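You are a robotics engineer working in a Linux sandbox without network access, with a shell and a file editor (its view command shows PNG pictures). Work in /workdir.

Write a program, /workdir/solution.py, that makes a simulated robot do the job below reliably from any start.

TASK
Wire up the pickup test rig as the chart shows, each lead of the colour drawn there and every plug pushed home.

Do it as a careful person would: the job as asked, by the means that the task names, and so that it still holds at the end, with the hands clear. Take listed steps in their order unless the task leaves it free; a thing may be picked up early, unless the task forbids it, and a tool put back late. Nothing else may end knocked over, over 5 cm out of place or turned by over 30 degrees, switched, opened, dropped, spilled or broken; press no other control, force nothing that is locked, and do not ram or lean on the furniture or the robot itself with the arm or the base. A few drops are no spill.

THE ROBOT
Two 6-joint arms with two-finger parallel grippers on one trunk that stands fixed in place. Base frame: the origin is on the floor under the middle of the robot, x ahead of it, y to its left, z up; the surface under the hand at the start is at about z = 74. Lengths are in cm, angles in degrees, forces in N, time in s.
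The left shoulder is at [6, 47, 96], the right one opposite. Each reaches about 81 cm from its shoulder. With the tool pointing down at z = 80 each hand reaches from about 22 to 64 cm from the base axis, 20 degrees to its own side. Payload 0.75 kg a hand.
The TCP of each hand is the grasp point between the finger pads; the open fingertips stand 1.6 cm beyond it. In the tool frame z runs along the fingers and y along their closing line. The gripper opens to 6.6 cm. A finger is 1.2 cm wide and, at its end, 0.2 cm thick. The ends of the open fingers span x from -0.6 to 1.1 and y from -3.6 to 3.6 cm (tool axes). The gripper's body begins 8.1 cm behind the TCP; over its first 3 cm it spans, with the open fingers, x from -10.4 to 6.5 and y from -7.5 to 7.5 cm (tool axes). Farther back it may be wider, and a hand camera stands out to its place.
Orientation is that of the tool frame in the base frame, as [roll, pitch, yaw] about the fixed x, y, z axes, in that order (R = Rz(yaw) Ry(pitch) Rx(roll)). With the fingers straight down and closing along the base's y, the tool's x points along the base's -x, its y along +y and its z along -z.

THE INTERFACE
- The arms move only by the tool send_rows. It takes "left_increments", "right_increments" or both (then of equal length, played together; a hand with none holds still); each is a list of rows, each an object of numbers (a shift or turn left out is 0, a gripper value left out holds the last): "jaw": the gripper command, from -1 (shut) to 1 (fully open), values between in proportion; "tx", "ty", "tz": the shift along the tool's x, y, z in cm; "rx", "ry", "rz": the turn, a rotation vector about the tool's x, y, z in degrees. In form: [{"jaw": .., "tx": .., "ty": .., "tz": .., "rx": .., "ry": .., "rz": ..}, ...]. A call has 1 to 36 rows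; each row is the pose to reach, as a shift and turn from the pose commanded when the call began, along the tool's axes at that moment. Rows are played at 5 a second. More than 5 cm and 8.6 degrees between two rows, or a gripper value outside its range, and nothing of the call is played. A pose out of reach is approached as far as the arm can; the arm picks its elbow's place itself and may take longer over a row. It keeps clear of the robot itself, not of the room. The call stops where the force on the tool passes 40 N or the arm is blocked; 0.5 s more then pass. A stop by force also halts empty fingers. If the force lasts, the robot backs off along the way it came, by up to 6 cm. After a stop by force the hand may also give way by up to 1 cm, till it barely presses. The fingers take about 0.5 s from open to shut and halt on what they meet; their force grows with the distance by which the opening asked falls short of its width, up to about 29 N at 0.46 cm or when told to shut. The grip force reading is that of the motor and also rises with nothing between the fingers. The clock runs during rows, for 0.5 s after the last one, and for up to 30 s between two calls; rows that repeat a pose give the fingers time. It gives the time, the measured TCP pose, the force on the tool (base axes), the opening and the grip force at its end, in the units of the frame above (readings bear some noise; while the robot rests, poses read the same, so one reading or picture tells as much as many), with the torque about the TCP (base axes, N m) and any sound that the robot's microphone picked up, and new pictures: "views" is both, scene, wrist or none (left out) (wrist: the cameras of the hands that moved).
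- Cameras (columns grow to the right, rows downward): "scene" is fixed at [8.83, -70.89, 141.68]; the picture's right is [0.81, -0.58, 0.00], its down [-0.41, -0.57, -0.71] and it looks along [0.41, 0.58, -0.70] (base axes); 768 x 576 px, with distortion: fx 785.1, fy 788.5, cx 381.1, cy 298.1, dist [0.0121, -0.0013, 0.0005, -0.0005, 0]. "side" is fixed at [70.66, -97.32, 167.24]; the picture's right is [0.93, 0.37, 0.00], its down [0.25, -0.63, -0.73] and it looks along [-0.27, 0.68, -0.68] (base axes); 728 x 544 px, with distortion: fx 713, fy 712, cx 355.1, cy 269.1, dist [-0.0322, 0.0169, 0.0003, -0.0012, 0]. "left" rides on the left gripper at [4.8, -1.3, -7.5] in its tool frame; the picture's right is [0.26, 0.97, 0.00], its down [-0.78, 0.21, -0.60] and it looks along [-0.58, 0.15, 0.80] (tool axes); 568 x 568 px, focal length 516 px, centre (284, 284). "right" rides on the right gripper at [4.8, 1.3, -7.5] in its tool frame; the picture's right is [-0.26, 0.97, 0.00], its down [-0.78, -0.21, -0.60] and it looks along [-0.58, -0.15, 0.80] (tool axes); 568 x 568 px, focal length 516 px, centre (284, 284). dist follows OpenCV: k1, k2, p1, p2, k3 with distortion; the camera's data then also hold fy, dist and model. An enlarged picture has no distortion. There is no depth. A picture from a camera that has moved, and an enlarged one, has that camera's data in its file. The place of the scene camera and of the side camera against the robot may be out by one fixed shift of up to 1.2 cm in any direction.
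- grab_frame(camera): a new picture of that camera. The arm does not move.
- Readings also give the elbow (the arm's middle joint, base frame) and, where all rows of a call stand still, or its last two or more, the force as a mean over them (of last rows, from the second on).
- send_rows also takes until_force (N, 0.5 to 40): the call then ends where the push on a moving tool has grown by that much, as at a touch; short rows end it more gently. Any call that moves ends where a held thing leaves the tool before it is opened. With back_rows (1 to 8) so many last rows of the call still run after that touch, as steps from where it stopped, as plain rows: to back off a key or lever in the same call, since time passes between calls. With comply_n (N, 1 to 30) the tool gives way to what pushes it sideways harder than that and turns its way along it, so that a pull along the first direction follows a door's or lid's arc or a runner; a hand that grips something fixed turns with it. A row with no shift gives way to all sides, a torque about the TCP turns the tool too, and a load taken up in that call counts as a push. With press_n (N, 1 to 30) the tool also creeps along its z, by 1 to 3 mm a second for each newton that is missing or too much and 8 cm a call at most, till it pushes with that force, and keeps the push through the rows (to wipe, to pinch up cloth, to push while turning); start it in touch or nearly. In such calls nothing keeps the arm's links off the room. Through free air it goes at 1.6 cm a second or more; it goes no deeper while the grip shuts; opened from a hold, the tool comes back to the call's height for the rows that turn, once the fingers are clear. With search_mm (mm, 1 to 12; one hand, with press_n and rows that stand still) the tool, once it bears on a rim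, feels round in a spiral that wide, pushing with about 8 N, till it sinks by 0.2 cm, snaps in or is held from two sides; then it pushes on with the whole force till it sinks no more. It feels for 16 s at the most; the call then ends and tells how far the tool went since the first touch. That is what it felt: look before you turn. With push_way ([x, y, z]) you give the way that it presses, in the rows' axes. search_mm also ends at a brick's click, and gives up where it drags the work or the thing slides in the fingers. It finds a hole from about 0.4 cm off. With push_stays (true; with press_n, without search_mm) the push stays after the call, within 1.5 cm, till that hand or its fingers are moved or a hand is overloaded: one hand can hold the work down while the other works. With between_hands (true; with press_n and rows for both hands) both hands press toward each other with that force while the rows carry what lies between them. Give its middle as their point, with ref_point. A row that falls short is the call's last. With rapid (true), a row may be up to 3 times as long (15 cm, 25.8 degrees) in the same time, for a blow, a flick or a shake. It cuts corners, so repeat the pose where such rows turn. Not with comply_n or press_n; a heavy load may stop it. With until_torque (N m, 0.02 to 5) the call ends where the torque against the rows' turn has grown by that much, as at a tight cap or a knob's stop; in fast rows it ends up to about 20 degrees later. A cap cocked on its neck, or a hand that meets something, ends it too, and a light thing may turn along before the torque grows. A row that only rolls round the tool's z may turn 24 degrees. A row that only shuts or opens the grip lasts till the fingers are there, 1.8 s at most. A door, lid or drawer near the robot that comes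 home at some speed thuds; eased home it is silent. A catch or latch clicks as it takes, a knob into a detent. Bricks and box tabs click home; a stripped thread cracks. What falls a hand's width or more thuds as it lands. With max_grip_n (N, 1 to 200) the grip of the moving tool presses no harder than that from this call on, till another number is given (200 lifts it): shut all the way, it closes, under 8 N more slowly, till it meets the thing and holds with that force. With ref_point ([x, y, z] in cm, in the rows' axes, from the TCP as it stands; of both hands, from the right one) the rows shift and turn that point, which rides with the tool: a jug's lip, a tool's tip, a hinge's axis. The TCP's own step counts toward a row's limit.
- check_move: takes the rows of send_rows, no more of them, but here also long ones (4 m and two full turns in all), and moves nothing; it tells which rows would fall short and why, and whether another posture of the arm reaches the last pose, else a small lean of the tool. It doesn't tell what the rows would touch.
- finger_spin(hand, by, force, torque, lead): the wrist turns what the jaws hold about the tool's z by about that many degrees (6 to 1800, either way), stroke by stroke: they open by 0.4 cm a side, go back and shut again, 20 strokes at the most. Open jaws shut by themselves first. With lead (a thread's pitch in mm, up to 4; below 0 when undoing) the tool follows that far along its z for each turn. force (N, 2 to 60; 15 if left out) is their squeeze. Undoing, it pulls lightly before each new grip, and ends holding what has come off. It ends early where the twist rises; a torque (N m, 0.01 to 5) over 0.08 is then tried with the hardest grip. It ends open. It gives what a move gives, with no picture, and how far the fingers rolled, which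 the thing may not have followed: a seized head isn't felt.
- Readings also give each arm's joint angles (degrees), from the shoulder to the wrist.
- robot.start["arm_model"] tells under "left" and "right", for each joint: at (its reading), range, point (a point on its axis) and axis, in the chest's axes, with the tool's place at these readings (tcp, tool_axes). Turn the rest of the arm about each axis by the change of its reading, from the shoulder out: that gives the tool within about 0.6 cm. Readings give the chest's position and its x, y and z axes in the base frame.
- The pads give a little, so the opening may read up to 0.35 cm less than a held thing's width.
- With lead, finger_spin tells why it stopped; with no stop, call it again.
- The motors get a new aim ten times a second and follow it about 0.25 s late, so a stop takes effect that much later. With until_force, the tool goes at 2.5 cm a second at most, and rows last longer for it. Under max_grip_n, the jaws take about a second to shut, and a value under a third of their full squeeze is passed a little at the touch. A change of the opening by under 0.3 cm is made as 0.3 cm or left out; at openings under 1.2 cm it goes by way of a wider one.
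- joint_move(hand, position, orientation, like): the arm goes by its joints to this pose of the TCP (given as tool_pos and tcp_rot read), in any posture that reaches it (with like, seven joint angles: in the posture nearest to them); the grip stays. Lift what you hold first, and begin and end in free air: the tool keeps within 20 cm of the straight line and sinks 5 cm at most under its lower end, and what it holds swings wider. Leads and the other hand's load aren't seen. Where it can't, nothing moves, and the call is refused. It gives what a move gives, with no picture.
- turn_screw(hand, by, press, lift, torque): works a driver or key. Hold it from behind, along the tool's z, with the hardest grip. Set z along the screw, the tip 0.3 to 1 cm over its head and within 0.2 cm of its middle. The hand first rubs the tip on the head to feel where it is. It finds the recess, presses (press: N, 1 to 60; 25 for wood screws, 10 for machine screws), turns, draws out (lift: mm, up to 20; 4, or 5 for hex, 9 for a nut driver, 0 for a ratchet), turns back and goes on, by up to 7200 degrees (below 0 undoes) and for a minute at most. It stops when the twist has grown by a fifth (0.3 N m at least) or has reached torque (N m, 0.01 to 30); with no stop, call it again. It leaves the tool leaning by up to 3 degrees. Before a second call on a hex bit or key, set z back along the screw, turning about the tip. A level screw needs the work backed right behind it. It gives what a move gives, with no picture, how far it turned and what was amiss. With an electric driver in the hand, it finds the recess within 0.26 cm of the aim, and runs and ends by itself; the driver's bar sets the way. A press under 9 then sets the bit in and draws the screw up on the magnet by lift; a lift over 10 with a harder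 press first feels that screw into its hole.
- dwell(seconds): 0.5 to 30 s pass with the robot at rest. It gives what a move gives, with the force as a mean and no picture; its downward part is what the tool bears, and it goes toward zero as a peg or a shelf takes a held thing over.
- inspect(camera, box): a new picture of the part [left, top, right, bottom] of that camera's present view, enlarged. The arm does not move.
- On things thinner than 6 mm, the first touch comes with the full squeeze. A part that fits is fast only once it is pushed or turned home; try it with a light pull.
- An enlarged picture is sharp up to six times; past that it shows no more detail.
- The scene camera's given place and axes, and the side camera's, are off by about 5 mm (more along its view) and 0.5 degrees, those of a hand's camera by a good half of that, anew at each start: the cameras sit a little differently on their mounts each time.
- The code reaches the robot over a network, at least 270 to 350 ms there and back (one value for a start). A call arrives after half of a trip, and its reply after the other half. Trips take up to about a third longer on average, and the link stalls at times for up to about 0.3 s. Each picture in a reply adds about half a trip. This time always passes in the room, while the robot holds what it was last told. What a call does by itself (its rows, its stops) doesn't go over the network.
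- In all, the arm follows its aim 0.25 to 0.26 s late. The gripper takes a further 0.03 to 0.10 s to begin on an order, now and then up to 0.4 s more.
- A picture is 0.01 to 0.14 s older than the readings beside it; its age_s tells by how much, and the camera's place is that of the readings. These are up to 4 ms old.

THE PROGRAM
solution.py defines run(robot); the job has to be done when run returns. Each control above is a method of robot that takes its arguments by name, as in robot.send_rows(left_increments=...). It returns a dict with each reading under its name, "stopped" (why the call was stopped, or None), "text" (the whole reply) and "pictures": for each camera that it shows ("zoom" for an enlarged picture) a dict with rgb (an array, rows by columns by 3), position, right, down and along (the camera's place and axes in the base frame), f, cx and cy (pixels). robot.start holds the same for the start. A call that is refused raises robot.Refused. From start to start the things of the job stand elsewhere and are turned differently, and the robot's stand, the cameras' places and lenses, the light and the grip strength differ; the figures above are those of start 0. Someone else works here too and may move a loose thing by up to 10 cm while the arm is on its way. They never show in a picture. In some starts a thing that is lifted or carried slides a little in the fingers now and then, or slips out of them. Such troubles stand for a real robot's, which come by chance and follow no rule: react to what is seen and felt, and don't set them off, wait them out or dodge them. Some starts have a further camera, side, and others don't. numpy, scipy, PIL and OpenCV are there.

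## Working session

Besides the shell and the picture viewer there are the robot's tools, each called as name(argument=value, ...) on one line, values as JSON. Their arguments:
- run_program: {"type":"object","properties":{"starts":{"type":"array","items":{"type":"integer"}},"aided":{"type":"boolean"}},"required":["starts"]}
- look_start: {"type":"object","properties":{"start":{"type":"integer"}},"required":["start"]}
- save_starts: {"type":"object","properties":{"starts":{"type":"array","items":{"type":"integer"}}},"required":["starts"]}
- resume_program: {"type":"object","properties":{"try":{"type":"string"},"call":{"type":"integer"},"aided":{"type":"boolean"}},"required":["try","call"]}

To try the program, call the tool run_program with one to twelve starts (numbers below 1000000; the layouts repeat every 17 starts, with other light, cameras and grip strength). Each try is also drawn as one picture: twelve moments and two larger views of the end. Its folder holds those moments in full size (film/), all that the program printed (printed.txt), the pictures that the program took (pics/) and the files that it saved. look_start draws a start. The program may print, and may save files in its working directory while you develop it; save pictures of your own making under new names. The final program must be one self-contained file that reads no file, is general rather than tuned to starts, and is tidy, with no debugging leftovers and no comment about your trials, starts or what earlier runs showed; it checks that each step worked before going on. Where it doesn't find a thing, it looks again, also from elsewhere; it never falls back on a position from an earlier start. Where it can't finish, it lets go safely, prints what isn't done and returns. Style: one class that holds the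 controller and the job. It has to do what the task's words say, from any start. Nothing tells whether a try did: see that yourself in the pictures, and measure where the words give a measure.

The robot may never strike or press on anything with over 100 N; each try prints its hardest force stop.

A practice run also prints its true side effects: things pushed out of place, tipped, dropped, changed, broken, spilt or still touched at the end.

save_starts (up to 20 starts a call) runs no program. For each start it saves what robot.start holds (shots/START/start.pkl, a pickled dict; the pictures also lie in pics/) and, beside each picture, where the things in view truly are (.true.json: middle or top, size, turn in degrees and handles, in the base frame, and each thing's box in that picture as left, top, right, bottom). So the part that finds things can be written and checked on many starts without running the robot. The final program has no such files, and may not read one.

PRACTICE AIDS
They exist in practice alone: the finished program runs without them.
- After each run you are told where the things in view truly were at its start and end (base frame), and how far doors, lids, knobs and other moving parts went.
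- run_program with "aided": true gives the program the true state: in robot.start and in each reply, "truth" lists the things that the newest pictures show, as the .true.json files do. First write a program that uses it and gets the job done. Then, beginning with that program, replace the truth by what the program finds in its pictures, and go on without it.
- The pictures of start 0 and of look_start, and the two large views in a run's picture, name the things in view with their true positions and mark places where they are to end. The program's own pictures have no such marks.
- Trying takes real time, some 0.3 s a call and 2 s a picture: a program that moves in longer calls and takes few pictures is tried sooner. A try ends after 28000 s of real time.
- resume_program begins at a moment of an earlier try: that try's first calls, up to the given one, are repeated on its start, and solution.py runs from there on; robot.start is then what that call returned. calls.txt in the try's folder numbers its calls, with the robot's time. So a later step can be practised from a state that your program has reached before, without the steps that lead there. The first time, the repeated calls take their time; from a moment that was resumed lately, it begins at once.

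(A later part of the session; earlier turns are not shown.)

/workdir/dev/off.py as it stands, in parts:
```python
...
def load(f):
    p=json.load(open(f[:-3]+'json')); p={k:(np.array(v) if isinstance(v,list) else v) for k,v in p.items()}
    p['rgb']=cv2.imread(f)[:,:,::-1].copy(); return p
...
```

```bash
cd /workdir; cat dev/lib0.py dev/ik.py dev/core.py
```

```text
import numpy as np, cv2, pickle, time, os
from scipy.spatial.transform import Rotation as Rot

def unit(v):
    v=np.asarray(v,float); return v/np.linalg.norm(v)
def pose(R,p):
    T=np.eye(4); T[:3,:3]=R; T[:3,3]=p; return T
def inv(T):
    return pose(T[:3,:3].T,-T[:3,:3].T@T[:3,3])
def rotv(v): return Rot.from_rotvec(v).as_matrix()
def rpy(a): return Rot.from_euler('xyz',a,degrees=True).as_matrix()
def heading(az): return np.array([np.cos(np.radians(az)),np.sin(np.radians(az)),0])
def azimuth(d): return np.degrees(np.arctan2(d[1],d[0]))
def lean(az,tilt):
    """tool pointing toward azimuth az, tilt from straight down; tilt>0: camera underneath"""
    return rotv([0,0,np.radians(az)])@rotv([0,-np.radians(tilt),0])@np.diag([-1.,1,-1])

def say(*a):
    import re
    t=re.sub(r'np\.float\d+\(([^)]*)\)',r'\1',' '.join(map(str,a))); t=re.sub(r'array\((\[[^]]*\])\)',r'\1',t); t=re.sub(r'(\.\d\d)\d+',r'\1',t); t=re.sub(r'(?<=\S) +',' ',t).replace('[ ','[').replace(' ,',',')
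    with open('say.txt','a') as f: print(t,file=f)
np.set_printoptions(precision=2,suppress=True,linewidth=170)
class Rec:
    def __init__(s,robot):
        s.r=robot; s.log=[]; s.last=dict(robot.start); s.log.append(('start',{},s.strip(robot.start)))
    def strip(s,o):
        o=dict(o); o['pictures']={c:{k:v for k,v in p.items() if k!='rgb'} for c,p in o.get('pictures',{}).items()}; return o
    def call(s,name,**k):
        o=getattr(s.r,name)(**k); s.log.append((name,k,s.strip(o)))
        s.last.update({a:b for a,b in o.items() if a!='pictures'})
        return o
    def save(s): pickle.dump(s.log,open('log.pkl','wb'))
    def T(s,h): return pose(rpy(s.last[h+'_tcp_rot']),s.last[h+'_tool_pos'])
    def rows(s,D,jaw=None,cm=3.5,deg=7,hold=0):
        rv=Rot.from_matrix(D[:3,:3]).as_rotvec(degrees=True); t=D[:3,3]
        n=max(1,int(np.ceil(max(np.linalg.norm(t)/cm,np.linalg.norm(rv)/deg))))
        out=[]
        for f in list(np.arange(1,n+1)/n)+[1]*hold:
            r=dict(zip(('tx','ty','tz','rx','ry','rz'),map(float,np.r_[t*f,rv*f])))
            if jaw is not None: r['jaw']=jaw
            out.append(r)
        return out
    def go(s,h,T,jaw=None,cm=3.5,deg=7,hold=1,**k):
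        D=inv(s.T(h))@T
        return s.call('send_rows',**{h+'_increments':s.rows(D,jaw,cm,deg,hold)},**k)
    def shift(s,h,d,jaw=None,cm=3.5,hold=1,**k):
        T=s.T(h); T[:3,3]+=d
        return s.go(h,T,jaw,cm=cm,hold=hold,**k)
    def jaw(s,h,j,n=1,**k):
        return s.call('send_rows',**{h+'_increments':[{'jaw':j}]*n},**k)
    def show(s,h,tag=''):
        l=s.last
        say(len(s.log)-1,tag,'t',l['time'],l[h+'_tool_pos'],l[h+'_tcp_rot'],'F',l[h+'_contact_force'],'w',l[h+'_gripper_width'],l[h+'_grip_force'],'q',l[h+'_joint angles'],l['stopped'])
from lib0 import *
SH={'left':np.array([6,47,96.]),'right':np.array([6,-47,96.])}
SG={'left':np.array([-1,1,1,-1,1,-1]),'right':np.ones(6)}
L1=np.hypot(5.955,30); OFF=np.arctan2(5.955,30); L2=30.0; L3=19.975
LO=np.array([-175,-104,2,-175,-105,-175]); HI=np.array([175,70,178,175,126,175])
def Rz(a): return rotv([0,0,a])
def Ry(a): return rotv([0,a,0])
def fk(h,q):
    a=np.radians(q)*SG[h]; A=Rz(a[0])@Ry(a[1]); B=A@Ry(a[2]); C=B@Rz(a[3])@Ry(a[4])@Rz(a[5])
    return pose(C,SH[h]+A@[5.955,0,30]+B[:,2]*L2+C[:,2]*L3)
def ik(h,T):
    """both wrist postures, elbow up; and the wrist's distance"""
    w=T[:3,3]-L3*T[:3,2]-SH[h]; d=np.linalg.norm(w)
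    a1=np.arctan2(w[1],w[0]); dd=min(d,L1+L2-1e-6)
    bend=np.pi-np.arccos(np.clip((L1**2+L2**2-dd**2)/(2*L1*L2),-1,1))
    a2=np.arctan2(np.hypot(w[0],w[1]),w[2])-np.arctan2(L2*np.sin(bend),L1+L2*np.cos(bend))-OFF; a3=bend+OFF
    W=(Rz(a1)@Ry(a2+a3)).T@T[:3,:3]
    a5=np.arccos(np.clip(W[2,2],-1,1)); a4=np.arctan2(W[1,2],W[0,2]); a6=np.arctan2(W[2,1],-W[2,0])
    wrap=lambda x:(x+np.pi)%(2*np.pi)-np.pi
    return [np.degrees([a1,a2,a3,a4,a5,a6])*SG[h],np.degrees([a1,a2,a3,wrap(a4+np.pi),-a5,wrap(a6+np.pi)])*SG[h]],d
def q6(o,h): return np.array(o[h+'_joint angles'])[[0,1,3,4,5,6]]
from lib0 import *
from ik import *
from plug import *
TABLE=74.0; G=np.array([.05,0,1.0])
SIDE={'left':1,'right':-1}
BAND=np.array([.1,.68,.42,.2,.22,.25]); SAG=np.array([0,-.14,-.11,-.8,-.3,0])
STIFF=np.array([1.8,5.3,4.6,1.0,1.0,.5])
def links(h,q):
    a=np.radians(q)*SG[h]; A0=Rz(a[0]); A=A0@Ry(a[1]); B=A@Ry(a[2]); B2=B@Rz(a[3]); C=B2@Ry(a[4])@Rz(a[5])
    p1=SH[h]; p2=p1+A@[5.955,0,30]; p3=p2+B[:,2]*L2
    return np.array([A0[:,2],A[:,1],A[:,1],B[:,2],B2[:,1],C[:,2]])*SG[h][:,None],np.array([p1,p1,p2,p2,p3,p3]),pose(C,p3+C[:,2]*L3)
def jac(h,q,point=(0,0,0)):
    ax,pt,T=links(h,q); p=T[:3,:3]@point+T[:3,3]
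    return np.r_[np.radians(np.cross(ax,p-pt)).T,ax.T]
def grav(h,q):
    ax,pt,T=links(h,q); p1,p2,p3=pt[1],pt[2],pt[4]
    ms=[(0.8,p1+.7*(p2-p1),1),(0.35,p2+.35*(p3-p2),2),(0.42,p2+.83*(p3-p2),3),(0.75,p3+.47*(T[:3,3]-p3)+T[:3,:3]@[-.7,0,0],5)]
    return np.array([sum(np.cross(c-pt[j],[0,0,-9.81*m])@ax[j] for m,c,k in ms if k>=j) for j in range(6)])/100
def twist(A,B):
    return np.r_[B[:3,3]-A[:3,3],Rot.from_matrix(B[:3,:3]@A[:3,:3].T).as_rotvec(degrees=True)]
def small(x): return pose(rotv(np.radians(x[:3])),x[3:6])
def row(D,jaw=None):
    r=dict(zip(('tx','ty','tz','rx','ry','rz'),map(float,np.r_[D[:3,3],Rot.from_matrix(D[:3,:3]).as_rotvec(degrees=True)])))
    if jaw is not None: r['jaw']=float(jaw)
    return r
def jaw_for(w): return float(np.clip(2*w/6.6-1,-1,1))
class Fail(Exception): pass
class Core(Rec):
    def __init__(s,robot):
        Rec.__init__(s,robot)
        s.cal={h:np.zeros(18) for h in SH}; s.obs={h:[] for h in SH}
        s.cmd={h:s.q(h)+SAG*grav(h,s.q(h)) for h in SH}; s.bias={h:np.zeros(6) for h in SH}; s.way={h:np.zeros(6) for h in SH}
        s.wood={}; s.memo={}; s.filled=[]; s.tips={h:np.zeros(3) for h in SH}; s.snapped=False
        s.mount={h:inv(s.T(h))@View(robot.start['pictures'][h]).T for h in SH} if len(robot.start.get('pictures',{}))>2 else None
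    STATE=('cal','obs','cmd','bias','way','mount','rig','wood','memo','filled','tips')
    def dump(s,name): pickle.dump({k:getattr(s,k) for k in s.STATE},open(name,'wb')); say('dump',name,'after call',len(s.log)-1)
    def restore(s,f): s.__dict__.update(pickle.load(open(f,'rb')))
    def q(s,h):
        q=q6(s.last,h); J=jac(h,q); W=np.r_[[100]*3,[30]*3]
        return q+np.linalg.lstsq(np.r_[J*W[:,None],30*np.eye(6)],np.r_[twist(fk(h,q),s.T(h))*W,np.zeros(6)],rcond=None)[0]
    def base(s,h,x=None):
        x=s.cal[h] if x is None else x
        C=pose(np.eye(3),[45,0,TOP]); return C@small(x[12:18])@inv(C)
    def tool(s,h,q=None):
        return s.base(h)@fk(h,(s.q(h) if q is None else q)+s.cal[h][:6])@pose(np.eye(3),s.tips[h])
    def camera(s,h,q,Tc,x=None):
        x=s.cal[h] if x is None else x
        return s.base(h,x)@fk(h,q+x[:6])@inv(fk(h,q))@Tc@small(x[6:12])
    def solve(s,h,T,near=None,reach=59.8):
        qs,d=ik(h,inv(s.base(h))@T@pose(np.eye(3),-s.tips[h])); near=s.q(h) if near is None else near
        qs=[q-s.cal[h][:6] for q in qs]; qs=[q for q in qs if (q>LO+4).all() and (q<HI-4).all()]
        return min(qs,key=lambda q:np.abs(q-near)@[0,0,0,1,1,.5]) if qs and 15<d<reach else None
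    def place(s,h,q,p,point=(0,0,0)):
        q=q.copy()
        for _ in range(8):
            T=s.tool(h,q); J=jac(h,q,point)[:3,:3]; e=p-T[:3,:3]@point-T[:3,3]
            if np.linalg.norm(e)<.002: break
            q[:3]+=np.clip(np.linalg.solve(J.T@J+1e-4*np.eye(3),J.T@e),-12,12); q[2]=max(q[2],24)
        return q
    def play(s,cs,jaw=None,hold=1,**k):
        cs={h:list(c)+[c[-1]]*hold for h,c in cs.items()}
        for i in range(0,len(next(iter(cs.values()))),36):
            o=s.call('send_rows',**{h+'_increments':[row(inv(fk(h,s.cmd[h]))@fk(h,c),jaw) for c in cs[h][i:i+36]] for h in cs},**k)
            o['cut']=bool(o['stopped']) or 'out of reach' in o['text']
            for h in cs: s.cmd[h]=s.q(h) if o['cut'] else cs[h][i:i+36][-1].copy()
            odd=[l for l in o['text'].split('\n') if not l.startswith(('left','right','time','chest','stops so'))]
            if odd: say('   TEXT',odd)
            s.snapped|='snap' in o['text']
            if o['stopped']: raise Fail(o['stopped'])
            if o['cut']: break
        return o
    def pace(s,cs,cm=3.5,deg=7.5):
        """resample the hands' paths, which run in step, into rows"""
        u=np.linspace(0,1,61); at=lambda c,x,xs:np.array([np.interp(x,xs,c[:,j]) for j in range(6)]).T
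        cs={h:at(np.array([s.cmd[h],*c]),u,np.linspace(0,1,len(c)+1)) for h,c in cs.items()}; step=np.full(60,1e-6)
        for h,c in cs.items():
            Ts=[fk(h,q) for q in c]; d=np.array([twist(a,b) for a,b in zip(Ts,Ts[1:])])
            step=np.max([step,np.linalg.norm(d[:,:3],axis=1)/cm,np.linalg.norm(d[:,3:],axis=1)/deg,np.abs(np.diff(c,axis=0)).max(1)/12],0)
        cost=np.r_[0,np.cumsum(step)]; n=int(np.ceil(cost[-1])); x=np.linspace(0,cost[-1],n+1)[1:]
        if n>2: x=np.r_[x[0]/2,x[:-1],(x[-2]+x[-1]*2)/3,x[-1]]
        return {h:at(c,x,cost) for h,c in cs.items()}
    def travel(s,paths,jaw=None,cm=3.5,hold=1,**k):
        cs={}; ways={}; still={}
        for h,qs in paths.items():
            q=s.q(h); way=s.way[h].copy(); prev=q.copy(); cs[h]=[]
            for t in qs:
                d=t-prev; m=np.abs(d)>[.02,.03,.03,.25,.15,.25]; way[m]=np.sign(d[m]); prev[m]=t[m]
                cs[h].append(t+SAG*grav(h,t)+way*BAND+s.bias[h])
            still[h]=prev==q; ways[h]=way
            for c in cs[h]: c[still[h]]=s.cmd[h][still[h]]
        o=s.play(s.pace(cs,cm),jaw,hold,**k)
        for h,qs in paths.items():
            if o['cut']: continue
            q=s.q(h); s.way[h]=ways[h]
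            if np.abs(q-qs[-1]).max()>6: say('   POSTURE',h,q,qs[-1])
            else: s.bias[h]=np.where(still[h],s.bias[h],np.clip(s.cmd[h]-q-SAG*grav(h,q)-ways[h]*BAND,-1,1))
        return o
    def at(s,h,point=G): return (s.tool(h)@[*point,1])[:3]
    def posture(s,h,p,az,tilt,point=G,**k):
        R=lean(az,tilt); return s.solve(h,pose(R,p-R@point),**k)
    def move(s,h,p,az,tilt,via=(),**k):
        q=s.posture(h,p,az,tilt)
        if q is None: raise RuntimeError(f'out of reach {h} {p} {az} {tilt}')
        return s.travel({h:s.route(h,q,via,G)},**k)
    def grip(s,h,width,n=2,**k):
        s.play({h:[s.cmd[h]]},jaw_for(width),n,**k); return s.last[h+'_gripper_width']
    def route(s,h,q1,via=(),point=(0,0,0),turn=(0,1)):
        """wrist joints go evenly; the point follows the polyline"""
        q0=s.q(h); at=lambda q:(s.tool(h,q)@[*point,1])[:3]
        P=np.array([at(q0),*via,at(q1)]); L=np.r_[0,np.cumsum(np.linalg.norm(np.diff(P,axis=0),axis=1)+1e-6)]
        n=int(max(L[-1]/1.5,np.abs(q1-q0)[3:].max()/4/(turn[1]-turn[0]),1)); out=[]; q=q0
        for f in np.arange(1,n+1)/n:
            g=np.clip((f-turn[0])/(turn[1]-turn[0]),0,1)
            q=s.place(h,np.r_[q[:3],q0[3:]+(q1-q0)[3:]*g],np.array([np.interp(f*L[-1],L,P[:,i]) for i in range(3)]),point); out.append(q)
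        out[-1]=q1; return out
    def line(s,h,q1):
        q0=s.q(h); n=int(np.abs(q1-q0).max()/4)+1
        return [q0+(q1-q0)*k/n for k in range(1,n+1)]
    def settle(s,h,p,point=(0,0,0),wrist=None,tol=.06,n=5):
        es=[]
        for k in range(n+1):
            q=s.q(h); e=p-(s.tool(h,q)@[*point,1])[:3]
            es.append(round(float(np.linalg.norm(e)),2))
            if es[-1]<tol or k==n: break
            if wrist is not None: q[3:]=np.where(np.abs(wrist-q[3:])>.6,wrist,q[3:])
            s.travel({h:[s.place(h,q,p,point)]})
    def look(s,h,o=None,box=None):
        if box is not None: p=s.call('inspect',camera=h,box=[int(b) for b in box])['pictures']['zoom']
        else: p=(o or s.call('grab_frame',camera=h))['pictures'][h]
        v=View(p); v.q=s.q(h); v.raw=v.T; v.h=h; v.w=s.last[h+'_gripper_width']; v.T=s.camera(h,v.q,v.raw)
        M=s.memo.setdefault('mounts'+h,[]); M.append((inv(fk(h,v.q))@v.raw)[:3,3]); s.mount[h][:3,3]=np.median(M,0); v.tool=v.T@inv(s.mount[h]@small(s.cal[h][6:12]))@pose(np.eye(3),s.tips[h])
        s.nview=getattr(s,'nview',0)+1; os.makedirs('views',exist_ok=True)
        pickle.dump(dict(v.__dict__,rgb=None,call=len(s.log)-1),open(f'views/{s.nview:03d}.pkl','wb')); cv2.imwrite(f'views/{s.nview:03d}.png',v.rgb[:,:,::-1])
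        v.n=s.nview
        return v
    def learn(s,h,v,max_deg):
        X=sockets(s.rig); sp=ring_spots(v,s.rig,(19,22)); M=match_sockets(v,X,sp,max_deg,1.0)
        if len(M)<4: say('few',len(M)); return False
        I,J=np.array(M).T; s.obs[h].append((v.q,v.raw,X[I],(sp[J,:2]-v.c)/v.f))
        def f(x):
            r=[]
            for q,raw,X,n in s.obs[h]:
                T=s.camera(h,q,raw,x); d=(X-T[:3,3])@T[:3,:3]; r.append((d[:,:2]/d[:,2:]-n).ravel()*516/.5)
            r=np.concatenate(r); r=np.sign(r)*np.sqrt(2*np.log1p(r*r/8)*4)
            return np.r_[r,x/np.r_[.5,.25,.25,3,3,3,[.25]*3,[.3]*3,.3,.3,.7,1.5,1.5,1]]
        e0=f(s.cal[h])[-18-2*len(I):-18]; r=least_squares(f,s.cal[h],method='lm'); s.cal[h]=r.x
        say('learn',h,len(M),'before',round(np.sqrt((e0**2).mean())/2,2),'rms',round(r.fun[:-18].std()/2,2)); return True
    def aimed(s,h,aim,dist,turn,tilt):
        r=aim-SH[h]; Rm=lean(np.degrees(np.arctan2(r[1],r[0]))+turn,tilt); C=s.mount[h]
        return pose(Rm,aim-dist*(Rm@C[:3,2])-Rm@C[:3,3])
    def calibrate(s,h):
        sg=SIDE[h]; vs=[]
        for turn,tilt in [(0,0),(-50,-12),(-100,-28),(0,18),(50,-12),(100,-28)]:
            for back in (0,3,6,9,12):
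                aim=np.array([*s.rig,TOP]); aim[:2]+=unit(SH[h][:2]-s.rig)*(back+2)
                T=s.aimed(h,aim,27,turn*sg,tilt); q=s.solve(h,T,near=np.array([0,0,0,0,60,0]),reach=58.5)
                if q is not None: break
            else: say('skip',turn,tilt); continue
            o=s.travel({h:s.line(h,q)},hold=2,views='wrist')
            vs.append(s.look(h,o)); s.learn(h,vs[-1],9 if len(s.obs[h])<3 else 4)
        D,sc=finger_shift(s.survey(h,(0,))+vs); s.tips[h]=D; say('tips',h,D,sc)
    def park(s,h):
        q=s.solve(h,pose(lean(0,0),[36,62*SIDE[h],105]),near=np.array([0,0,0,0,60,0])); s.travel({h:s.line(h,q)},cm=4.5)
    def sync(s,h):
        q=s.cmd[h]; T=fk(h,q)
        s.call('joint_move',hand=h,position=list(T[:3,3]),orientation=list(Rot.from_matrix(T[:3,:3]).as_euler('xyz',degrees=True)),like=[q[0],q[1],0,*q[2:]])
    def setup(s):
        for h in SH: s.park(h); s.sync(h)
        v=View(s.call('grab_frame',camera='scene')['pictures']['scene']); c,_=rig_rough(v)
        sp=ring_spots(v,c,(16,19)); M=match_sockets(v,sockets(c),sp,3); I,J=np.array(M).T
        s.rig=c+(v.hit(sp[J,:2],TOP)-sockets(c)[I]).mean(0)[:2]; say('rig',s.rig,len(M))
    def shot(s,p,half=14,cam='side'):
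        if not hasattr(s,'fixed'): s.fixed={}
        if cam not in s.fixed:
            try: s.fixed[cam]=View(s.call('grab_frame',camera=cam)['pictures'][cam])
            except s.r.Refused: s.fixed[cam]=None
        if s.fixed[cam] is None: return s.shot(p,half,'scene')
        v=s.fixed[cam]; uv=v.project(p); r=half*v.f[0]/np.linalg.norm(p-v.T[:3,3]); H,W=v.rgb.shape[:2]; r=min(r,H/2-1)
        uv=np.clip(uv,r,[W-r,H-r]); im=s.call('inspect',camera=cam,box=[int(x) for x in (*(uv-r),*(uv+r))])['pictures']['zoom']['rgb']
        s.nshot=getattr(s,'nshot',0)+1; os.makedirs('shots',exist_ok=True); cv2.imwrite(f'shots/{s.nshot:03d}.png',cv2.resize(im[:,:,::-1],(560,560),interpolation=cv2.INTER_AREA))
```

```bash
cd /workdir; cat dev/job.py dev/e20.py dev/build.py; cat st.sh ins.py sh.py crop.py dev/off.py
```

```text
from core import *
UP=np.array([0,0,1.]); OTHER={'left':'right','right':'left'}; TILT=50
AXIS=np.array([np.sin(np.radians(TILT)),0,np.cos(np.radians(TILT))]); G_TABLE=np.array([.15,0,1.25]); G_CORD=np.array([.2,0,.2]); CORNER=np.array([.75,0,1.55])
NEUTRAL=np.array([0,0,0,0,60,0])
WIRING=[('yellow','pM','sM','left'),('blue','sN','pN','left'),('green','sB','pB','right'),('black','tO','aI','left'),('black','tI','vO','right'),('black','sO','vI','right'),('red','bat','aP','left')]
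HAND=np.array([(x,sg*y,z) for xs,y,zs in (((-3,3),7.6,(-8.1,-11.1)),((-10.4,-7,6.5),2.3,(-8.1,-12)),((-1.5,2),4.2,(-4.5,)),((-3.5,3.5),3.5,(-15,-20))) for x in xs for z in zs for sg in (-1,1)])
def grasp_frame(A,y,axis=AXIS):
    """tool orientation that has the plug's axis A along `axis` and closes along y"""
    y=unit(y-A*(y@A)); axis=unit(axis*[1,0,1]); return np.c_[A,y,np.cross(A,y)]@np.c_[axis,[0,1,0],np.cross(axis,[0,1,0])].T
def pin_length(colour): return 1.0 if colour=='red' else 1.4
def tilt_of(A): return np.degrees(np.arctan2(A[0],A[2]))
class Job(Core):
    def socket(s,name): return np.array([*(s.rig+SOCK[name]),TOP])
    def room(s,R,p,point=G):
        """how far the hand's body stays from the robot's platform, the rig and the chart"""
        x,y,z=(p+(HAND-point)@R.T).T; dx,dy=x-s.rig[0],np.abs(y-s.rig[1])
        platform=np.maximum(x-17,z-83.3); rig=np.max([np.abs(dx)-15.5,dy-18,z-79],0); chart=np.max([(16+(z-TABLE)/2-dx)*.9,dy-21,z-102],0)
        return min(platform.min(),rig.min(),chart.min())
    def survey(s,h,dxs=(-13,0,13),dy=27):
        vs=[]
        for dx in dxs:
            aim=np.array([s.rig[0]+dx,s.rig[1]+SIDE[h]*dy,TABLE])
            for tilt in (-25,-15,-5,5,15):
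                q=s.solve(h,s.aimed(h,aim,34,0,tilt),near=NEUTRAL,reach=58.5)
                if q is not None: vs.append(s.look(h,s.travel({h:s.line(h,q)},jaw=1,hold=2,views='wrist'))); break
        if h not in s.wood: s.wood[h]=wood_colour(np.array([v.rgb for v in vs]))
        return vs
    def joints(s,h,R,p,point=G,**k): return s.solve(h,pose(R,p-R@point),**k)
    def within(s,h,R,p,point):
        """p, drawn toward the shoulder till the hand reaches it"""
        while s.joints(h,R,p,point,reach=59) is None and np.linalg.norm((p-SH[h])[:2])>50: p=p-unit((p-SH[h])*[1,1,0])*.5
        return p
    def path(s,h,R,p,point=G,via=(),near=None,turn=(0,1)):
        q=s.joints(h,R,p,point,near=near)
        if q is None: raise Fail(f'out of reach {h} {p}')
        return s.route(h,q,via,point,turn)
    def goto(s,h,R,p,point=G,via=(),near=None,turn=(0,1),**k): return s.travel({h:s.path(h,R,p,point,via,near,turn)},**k)
    def nudge(s,h,d,**k): return s.travel({h:s.route(h,s.place(h,s.q(h),s.at(h)+d,G),[],G)},**k)
    def holds(s,h): return .8<s.last[h+'_gripper_width']<1.5 and s.last[h+'_grip_force']>8
    def holding(s,h):
        if not s.holds(h): raise Fail(f'no plug in the {h} hand: '+str(s.last[h+'_gripper_width']))
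    def pinches(s,h,colour,o=None):
        if s.last[h+'_gripper_width']>.8: return False
        v=s.look(h,o); sc=cord_in_fingers(v,colour,s.wood[h]); say('  cord',v.n,sc,s.last[h+'_gripper_width']); return sc>.55
    def pick_frame(s,h,C,A):
        """the hand may come askew, since the shutting fingers turn the plug, and roll a little round the plug"""
        for cost,skew,roll in sorted((abs(k)/10+abs(r)/3.5,k,r) for k in range(-35,36,5) for r in range(-20,21,5)):
            B=rotv(UP*np.radians(skew))@A; R=grasp_frame(B,rotv(B*np.radians(roll))@np.cross(B,UP))
            if s.room(R,C,G_TABLE)>1.2 and all(s.joints(h,R,C+UP*z,G_TABLE,reach=59.3) is not None for z in (0,6)): return cost,R,(skew,roll)
        return 99,None,None
    def pick(s,h,colour,C,A):
        for k,lift in enumerate((6,2.5)):
            _,R,how=s.pick_frame(h,C,A)
            if R is None: raise Fail('plug out of reach')
            s.goto(h,R,C+UP*lift,G_TABLE,[] if k else [C+UP*16],None if k else NEUTRAL,(0,1 if k else .7),jaw=jaw_for(3.0+abs(how[0])/50),hold=2); v=s.look(h)
            P=find_plugs([v],colour,s.wood[h],grid(C,(1.7,1.7,0),.2),FLAT[FLAT@A>.7],flat_moves,.4); say('  pick view',v.n,how,[(p[0]-C,round(p[1]@A,2),round(p[2],2)) for p in P[:2]])
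            if not P: raise Fail('plug gone')
            C,A,_=P[0]
        aim=C-A*.1
        s.settle(h,aim+UP*1,G_TABLE,None,.1,2); s.settle(h,aim,G_TABLE,None,.15,1); s.bear(h,s.place(h,s.q(h),aim-UP*.3,G_TABLE),G_TABLE,-UP*3); s.grip(h,0); s.ease(h,G_TABLE)
        T=inv(s.tool(h)); A=unit(np.cross(UP,s.tool(h)[:3,1])); s.held=((T@[*C,1])[:3]*[1,0,1],unit(T[:3,:3]@A*[1,0,1])); s.show(h,'closed'); say('  held',s.held[0],tilt_of(s.held[1]))
        s.holding(h); s.nudge(h,UP*8,cm=2.5); s.holding(h)
    def from_table(s,N,colour):
        sg=SIDE[N]
        for dy in (27,37,20):
            vs=s.survey(N,dy=dy); points=grid([s.rig[0]+2,s.rig[1]+33*sg,74.6],(29,15,0),.3)
            P=find_plugs(vs,colour,s.wood[N],points[points[:,0]>20.5],FLAT,flat_moves,.5); say(' ',[(p[0][:2],round(azimuth(p[1])),round(p[2],2)) for p in P])
            if P: break
        else: raise Fail('no plug')
        C,A,_=min(P,key=lambda p:s.pick_frame(N,*p[:2])[0]-15*p[2]); s.pick(N,colour,C,A)
    def hanging(s,h,colour,guess,azs,half,back):
        vs=[]
        for az in azs:
            R=lean(az,TILT); vs.append(s.look(h,s.goto(h,R,s.within(h,R,guess-back*heading(az),G),jaw=1,hold=3,views='wrist')))
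        P=find_plugs(vs,colour,s.wood[h],grid(guess,half,.3),[-UP],free_moves,.45)
        say('  hanging',[v.n for v in vs],[(p[0]-guess,p[1],round(p[2],2)) for p in P[:2]])
        if not P: raise Fail('no hanging plug')
        return P[0][:2]
    def hand_cord(s,N,colour):
        F=OTHER[N]; sg=SIDE[N]; H=np.array([s.rig[0]-7,5*sg,0]); p=s.at(N); p[2]=0; aF=70*sg; RF=lean(aF,70)
        s.goto(N,lean(-70*sg,TILT),H+UP*121,via=[p+UP*max(100,s.at(N)[2]),[min(p[0],s.rig[0]+6),p[1],117]]); s.holding(N)
        B,A=s.hanging(F,colour,H+heading(-70*sg)*4+UP*99,(55*sg,75*sg),(6,6,6),12); p=B-A*4+UP*3.4
        s.goto(F,RF,p-heading(aF)*4,G_CORD,jaw=1)
        s.goto(F,RF,p,G_CORD,cm=2); s.grip(F,0); s.dangle=B-s.at(F,G_CORD)
        o=s.goto(F,RF,p-heading(aF)*7+UP*8,G_CORD,via=[p-heading(aF)*6],views='wrist',hold=2)
        if not s.pinches(F,colour,o): raise Fail('no cord')
    def take_hanging(s,N,colour,p):
        """the other hand holds the cord at p; take the plug that hangs under it"""
        F=OTHER[N]; sg=SIDE[N]; aF=70*sg; RF=lean(aF,70); aN=-70*sg
        p=s.within(F,RF,p,G_CORD); s.goto(F,RF,p,G_CORD)
        B,A=s.hanging(N,colour,p+s.dangle,(-40*sg,-80*sg),(4,4,3),8)
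        R=grasp_frame(A,heading(aN+90)); aim=B-A*.1
        s.goto(N,R,aim-heading(aN)*3.5,jaw=jaw_for(3.6))
        s.goto(N,R,aim,cm=1.5); s.settle(N,aim,G,None,.15,2)
        T=inv(s.tool(N)); s.held=((T@[*B,1])[:3]*[1,0,1],unit(T[:3,:3]@A*[1,0,1])); s.grip(N,0); s.show(N,'took'); s.holding(N)
        s.grip(F,3); p=s.at(F,G_CORD); s.goto(F,RF,p-heading(aF)*16+UP*8,G_CORD,via=[p-heading(aF)*6])
    def approach(s,h,name):
        S=s.socket(name); best=(-99,None)
        for az in azimuth(S-SH[h])+np.arange(-60,61,5):
            qs=[s.posture(h,S+UP*z,az,TILT,near=NEUTRAL,reach=59.6) for z in (1.3,8)]
            if any(q is None for q in qs) or s.room(lean(az,TILT),S+UP*1.3)<.5: continue
            room=2
            for other in s.filled:
                d=s.socket(other)-S; back,across=-d@heading(az),abs(d@heading(az+90))
                if -2<back<16: room=min(room,across-min(2.2+.25*back,4.4))
            score=10*room+min(min(abs(q[4]) for q in qs),30)/3-abs(az+55*SIDE[h])/20
            if score>best[0]: best=(score,az,room,qs[0])
        say('  approach',name,best); return best[1]
    def upright(s,az): return grasp_frame(-UP,heading(az+90),s.held[1])
    def give(s,h,q,tip,force):
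        """joint offsets that make the tip push with this force"""
        return jac(h,q,tip)[:3].T@force*np.degrees(1)/100/STIFF
    def stroke(s,h,p,tip,wrist,force=2):
        """up, and down again onto p, so that the three big joints all slide"""
        q=s.place(h,np.r_[s.q(h)[:3],wrist[0]],p,tip); q1=s.place(h,q,p+UP*1.2,tip); q3=s.place(h,q,p-UP*.6,tip); way=np.sign(q-q1); way[0]=1; way[3:]=0
        off=np.r_[(SAG*grav(h,q)+s.bias[h]+way*BAND)[:3],wrist[1]-wrist[0]]
        q2=q1-way*[.9,2.4,2.2,0,0,0]; mix=lambda a,b,fs:[a+(b-a)*f+off for f in fs]; q4=q3+s.give(h,q,tip,-UP*force)
        rise=[(s.cmd[h]+q1+off)/2+(q1-q)*.7,q1+off+(q1-q)*.7]
        s.play({h:rise+mix(q1,q2,(1,1))+mix(q2,q1,(.35,.7,1))+mix(q1,q,(.33,.66,1))+mix(q,q3,(.5,1))+mix(q3,q4,(.5,1))},hold=1); s.way[h][:3]=way[:3]
        return s.at(h,tip)
    def enter(s,h,name,colour,az):
        S=s.socket(name); pin=pin_length(colour)
        for again in range(2):
            C,A=s.held; tip=C+A*(1.3+pin); R=s.upright(az)
            vs=[s.look(h,s.goto(h,R,S+UP*z,tip,cm=2.5,hold=2,views='wrist')) for z in (4.8,3.1,1.6)][::-1]; v=vs[0]; s.holding(h)
            C,A,sc=held_plug(vs,colour,s.wood[h],C,A); say('  in hand',v.n,C,'was',s.held[0],'tilt',tilt_of(A),tilt_of(s.held[1]),np.degrees(A[1]),sc); tip=C+A*(1.3+pin)
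            turned=abs(tilt_of(A)-tilt_of(s.held[1])); s.held=C,A
            if turned<7: break
        seen=inv(v.T)@v.tool@[*tip,1]
        v=s.look(h,s.goto(h,s.upright(az),S+UP*1.2-heading(az)*1.2+heading(az+90)*.9*SIDE[h],tip,cm=2,hold=2,views='wrist'))
        uv,sc=hole_pixel(v,S,.7); o,d=v.T[:3,3],unit(v.ray(uv)); S1=o+d*((S-o)@d) if sc>.35 else S; say('  hole',S1-S,sc,'lean',s.tool(h)[:3,:3]@A)
        wrist=s.q(h)[3:],s.cmd[h][3:].copy(); along=unit(d*[1,1,0]); across=np.cross(UP,along)
        aim=S1+across*.9*SIDE[h]; P=s.stroke(h,aim,tip,wrist); v=s.look(h); shift=(aim-P)*[.7,.7,0]; Pv=(v.T@seen)[:3]
        uv,sc=hole_pixel(v,S1,.45); H=P+v.hit(uv,Pv[2])-Pv; s.loc=loc=lambda e:np.array([e@along,e@across,e[2]]); say('  ref',v.n,'stroke err',loc(aim-P),'hole',loc(H-S1),sc)
        cells=grid((0,0,0),(.8,.5,0),.04); odds=(1+(cells[:,0]/.2)**2+(cells[:,1]/.1)**2)**-2.5; cells=H+cells[:,:1]*along+cells[:,1:2]*across
        near=np.exp(-.5*(np.linalg.norm(cells[:,None]-cells,axis=2)/.12)**2)
        for k in range(6):
            aim=cells[(near@odds).argmax()]; P=s.stroke(h,aim+shift,tip,wrist); say('  try',loc(aim-H)[:2],'got',loc(P-H)); s.holding(h)
            if P[2]<H[2]-.17: break
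            if k%3==2: s.look(h)
            odds*=1-.85*np.exp(-(np.linalg.norm((cells-P)[:,:2],axis=1)/.11)**4); shift=shift+(aim-P)*[1,1,0]*max(.3,1/(k+2))
        else: return None,tip
        return np.r_[P[:2],H[2]],tip
    def bear(s,h,q,tip,force):
        """hold posture q and push with this force"""
        now=s.q(h); way=np.where(np.abs(q-now)>.1,np.sign(q-now),0)
        c=q+SAG*grav(h,q)+s.bias[h]+way*BAND+s.give(h,q,tip,force); s.way[h]=way; n=max(3,int(np.abs(c-s.cmd[h]).sum()/6)+1)
        return s.play({h:[s.cmd[h]+(c-s.cmd[h])*(k+1)/n for k in range(n)]},hold=1)
    def push(s,h,H,tip,steps,R0=None):
        R0=s.tool(h)[:3,:3] if R0 is None else R0; back=unit((SH[h]-H)*[1,1,0]); side=np.cross(UP,back)
        for rock,ahead,f,fb,fs in steps:
            if s.snapped: break
            q=s.joints(h,R0@rotv([0,np.radians(rock),0]),np.r_[H[:2],s.at(h,tip)[2]-ahead],tip,reach=59.98)
            if q is None: continue
            s.bear(h,q,tip,-UP*f+back*fb+side*fs); F=np.array(s.last[h+'_contact_force']); say('   push',rock,f,fb,fs,s.loc(s.at(h,tip)-H),np.array([F@back,F@side,F[2]]),s.last[h+'_gripper_width'])
        return H[2]-s.at(h,tip)[2]
    def ease(s,h,tip): s.bear(h,s.q(h),tip,0*UP)
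    def push_shoulder(s,h,H,colour):
        """take the plug by its sleeve, so that the fingertips bear on the end of its body"""
        s.grip(h,2); top=H+UP*(2.6+.65); s.settle(h,top+UP*.8,CORNER,None,.1,2)
        for up in (.3,.7):
            s.settle(h,top+UP*up,CORNER,None,.1,2); w=s.grip(h,0); s.show(h,'sleeve'); s.look(h)
            if w<.8: break
            s.grip(h,2)
        if w<.4: raise Fail('plug fell')
        s.push(h,H,CORNER,((0,.5,8,2,0),(0,.2,17,4,0),(0,.2,23,7,0),(3,.2,20,5,0),(-3,.2,20,5,0),(0,.2,27,7,0))); s.ease(h,CORNER); s.look(h)
    def draw_out(s,h,H,tip):
        R0=s.tool(h)[:3,:3]
        for k in range(5):
            if s.at(h,tip)[2]>H[2]+.5: break
            s.bear(h,s.joints(h,R0,np.r_[H[:2],s.at(h,tip)[2]+.5],tip,reach=59.98),tip,UP*(1+k)); say('   draw',s.loc(s.at(h,tip)-H),s.last[h+'_gripper_width'])
        s.holding(h); s.nudge(h,UP*3)
    def insert(s,h,name,colour,az):
        s.snapped=False; need=.3 if colour=='red' else .6
        for attempt in range(4):
            H,tip=s.enter(h,name,colour,az)
            if H is None: say('  NO ENTRY'); s.nudge(h,UP*3); continue
            R0=s.tool(h)[:3,:3]; depth=s.push(h,H,tip,[(0,.45,7,2,0)])
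            if depth<need: depth=s.push(h,H,tip,((3,.3,6,3,0),(-3,.3,6,3,0),(0,.3,8,5,0)),R0)
            if depth>need or s.snapped: break
            say('  SHALLOW'); s.draw_out(h,H,tip)
        else: raise Fail('no entry')
        s.push(h,H,tip,((0,.2,15,2,0),(0,.2,17,7,0),(0,.2,19,11,0),(0,.2,19,7,4),(0,.2,19,7,-4),(3,.3,16,6,0),(-3,.3,16,6,0)),R0); s.ease(h,tip)
        if not s.snapped: s.look(h); s.push_shoulder(h,H,colour)
        if not s.snapped: say('NO SNAP',name)
        s.filled.append(name); s.grip(h,2.2); s.nudge(h,UP*4-heading(az)*4,cm=2)
    def first_end(s,N,colour,name):
        F=OTHER[N]; sg=SIDE[N]; S=s.socket(name); RF=lean(70*sg,70); p=s.within(F,RF,S+heading(-105*sg)*9+UP*19,G_CORD); az=s.approach(N,name)
        s.travel({N:s.path(N,s.upright(az),S+UP*7,G,[S+UP*24]),F:s.path(F,RF,p,G_CORD,[p+UP*10])})
        if not s.pinches(F,colour): raise Fail('cord lost')
        s.insert(N,name,colour,az)
        s.goto(N,lean(az,TILT),S+UP*13-heading(az)*10)
    def second_end(s,N,colour,name):
        az=s.approach(N,name); S=s.socket(name)
        s.goto(N,s.upright(az),S+UP*7,via=[S+UP*12]); s.insert(N,name,colour,az)
        s.goto(N,lean(az,TILT),S+UP*28-heading(az)*12,via=[S+UP*12-heading(az)*10])
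    def withdraw(s,h):
        s.grip(h,4); p=s.at(h)
        if p[2]<105: s.nudge(h,UP*(106-p[2])-unit((p-SH[h])*[1,1,0])*min(8,np.linalg.norm((p-SH[h])[:2])-30))
        s.park(h)
    def wire(s,colour,a,b,N):
        F=OTHER[N]; sg=SIDE[N]
        if a not in s.filled:
            if not s.holds(N):
                if s.pinches(F,colour): s.withdraw(N); s.take_hanging(N,colour,np.array([s.rig[0]-7,0,118]))
                else: s.from_table(N,colour)
            elif s.last[F+'_gripper_width']<.8: s.withdraw(F)
            s.hand_cord(N,colour); s.first_end(N,colour,a)
        if not s.holds(N):
            if not s.pinches(F,colour): raise Fail('loose end')
            s.take_hanging(N,colour,s.socket(a)+[-7,0,20])
        s.second_end(N,colour,b)
    def work(s,wiring=WIRING):
        for colour,a,b,N in wiring:
            if b in s.filled: continue
            say('==',colour,a,b,N,'t',s.last['time']); s.dump(f'before_{a}.pkl')
            for attempt in range(4):
                try: s.wire(colour,a,b,N); break
                except Fail as e:
                    say('FAIL',e,'call',len(s.log)-1,'t',s.last['time'],s.last['left_gripper_width'],s.last['right_gripper_width']); s.dump(f'fail_{len(s.log)-1}.pkl'); s.look(N); s.look(OTHER[N]); s.shot(s.socket(a)+UP*8,28)
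                    if b in s.filled or 'loose end' in str(e): break
                    if not s.holds(N): s.grip(N,3); s.nudge(N,UP*max(2,95-s.at(N)[2]))
            if b not in s.filled or attempt:
                for h in SH: s.withdraw(h)
            s.shot(np.array([*s.rig,84]),22); s.save()
        for h in SH: s.withdraw(h)
        say('filled',len(s.filled),s.filled,s.last['time'])
def run(robot):
    s=Job(robot); s.setup()
    for h in SH: s.calibrate(h); s.park(h)
    s.work()
import sys,re
out=''
for f in sys.argv[1:]:
    out+=re.sub(r'(?m)^from (lib0|vis|ik|off|kin|core|plug|job) import \*\n','',open(f).read())+'\n'
open('/workdir/solution.py','w').write(out)
#!/bin/bash
# st.sh NNN : one line per lead and all failures
for d in runs/$1_start*; do echo "#### $d $(grep -m1 -o 'w 1\.[0-9]* [0-9.]*' $d/say.txt | cut -d' ' -f3)N"; 
awk '/^==/{if(l)print l; l=$2" "$3"-"$4" t"int($7)":"} /^  approach/{l=l" "} /^  try/{l=l"t"} /^   push/{l=l"p"} /snap/{l=l"*"} /sleeve/{l=l" SLEEVE "} /SHALLOW|NO ENTRY/{l=l" "$0" "} /FAIL|NO SNAP|thud|stopped in|POSTURE|TEXT/&&!/snap.\]/{l=l"\n      "substr($0,1,150)"\n      "} /^filled/{print l; print $1,$2,$NF; l=""} END{if(l)print l}' $d/say.txt | grep -v '^ *$'; done
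import sys,glob,re
for d in sorted(glob.glob('runs/'+sys.argv[1]+'_start*')):
    cur=None
    for l in open(d+'/say.txt'):
        n=lambda s=l:re.findall(r'-?\d+\.?\d*',s)
        if l.startswith('  approach'):
            if cur: print(cur)
            x=n()+[0]*9; cur=f"{d.split('start')[1]:>3} {l.split()[1]:>3} az{float(x[1]):4.0f} q3 {float(x[5]):3.0f}"
        elif cur is None: continue
        elif l.startswith('  in hand'): x=n(); cur+=f" v{x[0]} C({x[1]},{x[3]}) {float(x[7]):.0f}/{float(x[8]):.0f}"
        elif l.startswith('  ref'): x=n(); cur+=f" H({x[4]},{x[5]},{x[6]})"
        elif l.startswith('  try'): x=n(); cur+=f" t{x[4]}"
        elif l.startswith('   push'): x=n(); cur+=f" |{x[0]+'/' if x[0]!='0' else ''}{x[1]}:{abs(float(x[6])):.2f} F{float(x[7]):.0f},{float(x[8]):.0f}"
        elif 'sleeve' in l: cur+=' SL'
        elif 'snap' in l: cur+='*'
        elif 'SHALLOW' in l or 'NO ENTRY' in l or 'FAIL' in l: cur+=' '+l.strip()[:20]
    print(cur)
import sys,glob
from mont import mont
run=sys.argv[1]; run=glob.glob('runs/'+run+'*')[0] if not '/' in run else run
kind=sys.argv[2]; cols=int(sys.argv[3]); sc=float(sys.argv[4])
fs=sorted(glob.glob(f'{run}/{kind}/*.png'))
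if len(sys.argv)>5:
    ns=[]
    for a in sys.argv[5].split(','):
        ns+=list(range(int(a.split('-')[0]),int(a.split('-')[-1])+1))
    fs=[f'{run}/{kind}/{n:03d}.png' for n in ns]
mont(fs,cols,'view/a.png',sc,[f[-7:-4] for f in fs])
import sys,cv2,numpy as np
# crop.py run list x0,y0,x1,y1 scale cols
run=sys.argv[1]; ns=[]
for a in sys.argv[2].split(','): ns+=list(range(int(a.split('-')[0]),int(a.split('-')[-1])+1))
x0,y0,x1,y1=map(int,sys.argv[3].split(',')); sc=float(sys.argv[4]); cols=int(sys.argv[5]); ims=[]
for n in ns:
    im=cv2.resize(cv2.imread(f'{run}/views/{n:03d}.png')[y0:y1,x0:x1],None,fx=sc,fy=sc,interpolation=cv2.INTER_CUBIC); im=(255*(im/255.)**.8).astype(np.uint8); cv2.putText(im,str(n),(4,20),0,.7,(0,255,255),2); ims.append(im)
while len(ims)%cols: ims.append(ims[0]*0)
cv2.imwrite('view/a.png',np.vstack([np.hstack(ims[i:i+cols]) for i in range(0,len(ims),cols)]))
import json,sys,glob
sys.path.insert(0,'/workdir')
from mont import mont
from lib0 import *
from scipy.optimize import least_squares
np.set_printoptions(precision=3,suppress=True,linewidth=170)
def load(f):
    p=json.load(open(f[:-3]+'json')); p={k:(np.array(v) if isinstance(v,list) else v) for k,v in p.items()}
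    p['rgb']=cv2.imread(f)[:,:,::-1].copy(); return p
def camR(p): return np.array([p['right'],p['down'],p['along']]).T
def proj(p,X):
    d=(np.asarray(X,float)-p['position'])@camR(p)
    return d[...,:2]/d[...,2:]*p['f']+[p['cx'],p['cy']]
def ray(p,uv):
    uv=np.asarray(uv,float); d=np.concatenate([(uv-[p['cx'],p['cy']])/p['f'],np.ones(uv.shape[:-1]+(1,))],-1)
    return d@camR(p).T
def hit(p,uv,z):
    d=ray(p,uv); return p['position']+d*((z-p['position'][2])/d[...,2:])
def tri(ps,uvs):
    A=np.zeros((3,3)); b=np.zeros(3)
    for p,uv in zip(ps,uvs):
        d=unit(ray(p,uv)); M=np.eye(3)-np.outer(d,d); A+=M; b+=M@p['position']
    return np.linalg.solve(A,b)
def loadv(run,n):
    import vis
    v=vis.View.__new__(vis.View); v.__dict__.update(pickle.load(open(f'{run}/views/{n:03d}.pkl','rb'))); v.rgb=cv2.imread(f'{run}/views/{n:03d}.png')[:,:,::-1].copy(); return v
def savei(f,im): cv2.imwrite(f,np.clip(im,0,255).astype(np.uint8)[:,:,::-1])
```

View /workdir/start0/pics/000_scene.png

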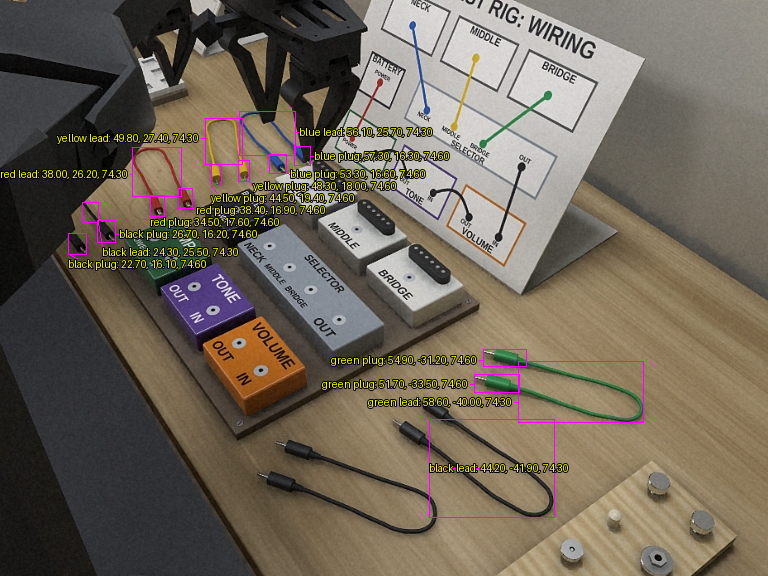

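```bash
cd /workdir; ls runs/028_start28; sed -n 1,60p runs/028_start22/say.txt; python3 - <<'E'
import pickle
L=pickle.load(open('runs/028_start22/log.pkl','rb'))
print(L[5][2].keys()); print(L[5][2]['text'])
print(L[0][2].keys())
E
nproc; free -g
```

```text
before_bat.pkl
before_pM.pkl
before_sB.pkl
before_sN.pkl
before_sO.pkl
before_tI.pkl
before_tO.pkl
calls.txt
fail_104.pkl
fail_118.pkl
fail_130.pkl
fail_142.pkl
fail_482.pkl
fail_487.pkl
fail_517.pkl
film
film.png
log.pkl
pics
printed.txt
say.txt
shots
solution.py
views
rig [52.29 -4.86] 14
learn left 5 before 3.2 rms 0.04
learn left 11 before 0.15 rms 0.03
learn left 6 before 1.26 rms 0.07
learn left 8 before 1.1 rms 0.13
learn left 8 before 1.14 rms 0.15
learn left 5 before 0.64 rms 0.2
tips left [0.11 -0.02 -0.13] 0.56
learn right 5 before 3.48 rms 0.1
learn right 12 before 2.19 rms 0.08
learn right 7 before 1.44 rms 0.11
learn right 9 before 0.73 rms 0.11
learn right 8 before 1.04 rms 0.12
learn right 7 before 0.41 rms 0.14
tips right [0. -0.06 0.15] 0.61
== yellow pM sM left t 77.3
dump before_pM.pkl after call 21
  [([55.7, 16.89], -86, 0.65), ([59.66, 17.13], -86, 0.63)]
  pick view 18 (0, 0) [([0., -0.02, 0. ], 1.0, 0.61)]
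  pick view 19 (0, 0) [([0., 0., 0.], 1.0, 0.63)]
34 closed t 106.3 [54.63, 21.42, 75.45] [-179.0, -40.0, -90.1] F [-0.4, 0.2, 0.6] w 1.12 32.7 q [14.8, 51.2, 0.0, 79.2, 52.9, 50.7, 69.6] None
  held [0.21 0. 1.33] 49.77
  hanging [20, 21] [([3.52, 0.47, -0.55], [0.01, -0.05, -1. ], 0.73)]
  cord 22 0.87 0.22
  approach pM (27.81, -52.35, 2, [38.11, 65.51, 43.75, 27.46, 23.84, -37.24])
  cord 23 0.86 0.22
  in hand 26 [0.36 0.05 1.46] was [0.21 0. 1.33] tilt 52.52 49.77 0.25 0.72
  hole [0. -0. 0.] 1.06 lean [0. 0. -1.]
  ref 28 stroke err [-0.06 -0.16 0.05] hole [-0.11 0.02 -0.05] 0.88
  try [0. 0.] got [0.07 0.09 -0.09]
  try [-0.04 0. ] got [-0.01 -0.05 -0.1 ]
  try [-0.08 0. ] got [0.01 -0.09 0.03]
  try [-0.12 0. ] got [-0.19 0.04 -0.1 ]
  try [0.08 -0. ] got [0.01 -0.12 -0.12]
  try [0.12 -0. ] got [0.2 0. -0.03]
  NO ENTRY
  in hand 33 [0.3 0.04 1.4 ] was [0.36 0.05 1.46] tilt 53.30 52.52 0.38 0.72
  hole [-0.01 0. -0.01] 1.00 lean [-0.01 0.01 -1. ]
  ref 35 stroke err [-0.17 -0.02 0.02] hole [0.03 -0.02 -0.02] 0.81
  try [0. 0.] got [0.02 0.1 -0.2 ]
   push 0 7 2 0 [0. -0.04 -0.42] [-1.43 -0.22 6.2 ] 1.08
   push 3 6 3 0 [-0.12 -0.02 -0.47] [3.78 0.6 6. ] 1.08
   push -3 6 3 0 [-0.05 -0.05 -0.83] [-20.88 -1.42 -5.2 ] 1.08
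   push 0 8 5 0 [-0.14 -0.03 -0.88] [4.55 0.49 9.8 ] 1.08
   push 0 15 2 0 [-0.12 -0.02 -0.9 ] [-1.22 -0.3 15.6 ] 1.08
   push 0 17 7 0 [-0.13 -0.01 -0.9 ] [-10.13 -1.65 15.1 ] 1.08
   push 0 19 11 0 [-0.22 -0.01 -0.92] [-16.98 -1.25 19.9 ] 1.08
   push 0 19 7 4 [-0.25 -0.03 -0.93] [-10.46 -4.11 17.9 ] 1.08
   push 0 19 7 -4 [-0.22 0.01 -0.94] [-12.22 0.5 19.9 ] 1.08
   push 3 16 6 0 [-0.36 -0.01 -0.93] [-0.57 -0.11 15.8 ] 1.08
   push -3 16 6 0 [-0.14 -0.03 -0.95] [-18.34 -1.54 5.8 ] 1.08
85 sleeve t 232.2 [61.0, -0.73, 83.07] [175.3, 57.5, 121.2] F [-3.3, 2.9, 3.1] w 0.56 32.6 q [37.3, 60.1, 0.0, 53.6, 54.2, 16.5, -64.8] None
   push 0 8 2 0 [0.11 -0.07 3.22] [8.79 0.29 16.1 ] 0.56
   TEXT ['heard: snap']
   push 0 17 4 0 [-0.32 -0.09 2.62] [-4.68 -0.2 14.5 ] 0.56
  cord 39 0.86 0.22
  hanging [40, 41] [([-0.06, -0.32, -0.36], [-0.06, -0.17, -0.98], 0.73)]
102 took t 263.6 [54.15, -1.37, 90.75] [-170.7, 57.6, 116.1] F [10.0, -6.6, 0.7] w 1.08 33.2 q [36.2, 47.4, 0.0, 63.3, -116.3, -36.3, 104.3] None
  approach sM (28.80, -78.90, 2, [39.2, 55.11, 65.21, 62.23, 33.31, -88.38])
  in hand 44 [-0.21 0.04 0.91] was [-0.11 0. 0.99] tilt 50.09 49.74 -0.38 0.73
dict_keys(['stopped', 'text', 'taken', 'pictures'])
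taken
dict_keys(['stopped', 'text', 'time', 'left_tool_pos', 'left_tcp_rot', 'left_contact_force', 'left_ft_torque', 'left_gripper_width', 'left_grip_force', 'left_joint angles', 'left_elbow', 'right_tool_pos', 'right_tcp_rot', 'right_contact_force', 'right_ft_torque', 'right_gripper_width', 'right_grip_force', 'right_joint angles', 'right_elbow', 'chest position', 'chest axes', 'pictures', 'arm_model'])
2
               total        used        free      shared  buff/cache   available
Mem:               3           0           3           0           0           3
Swap:              0           0           0
```

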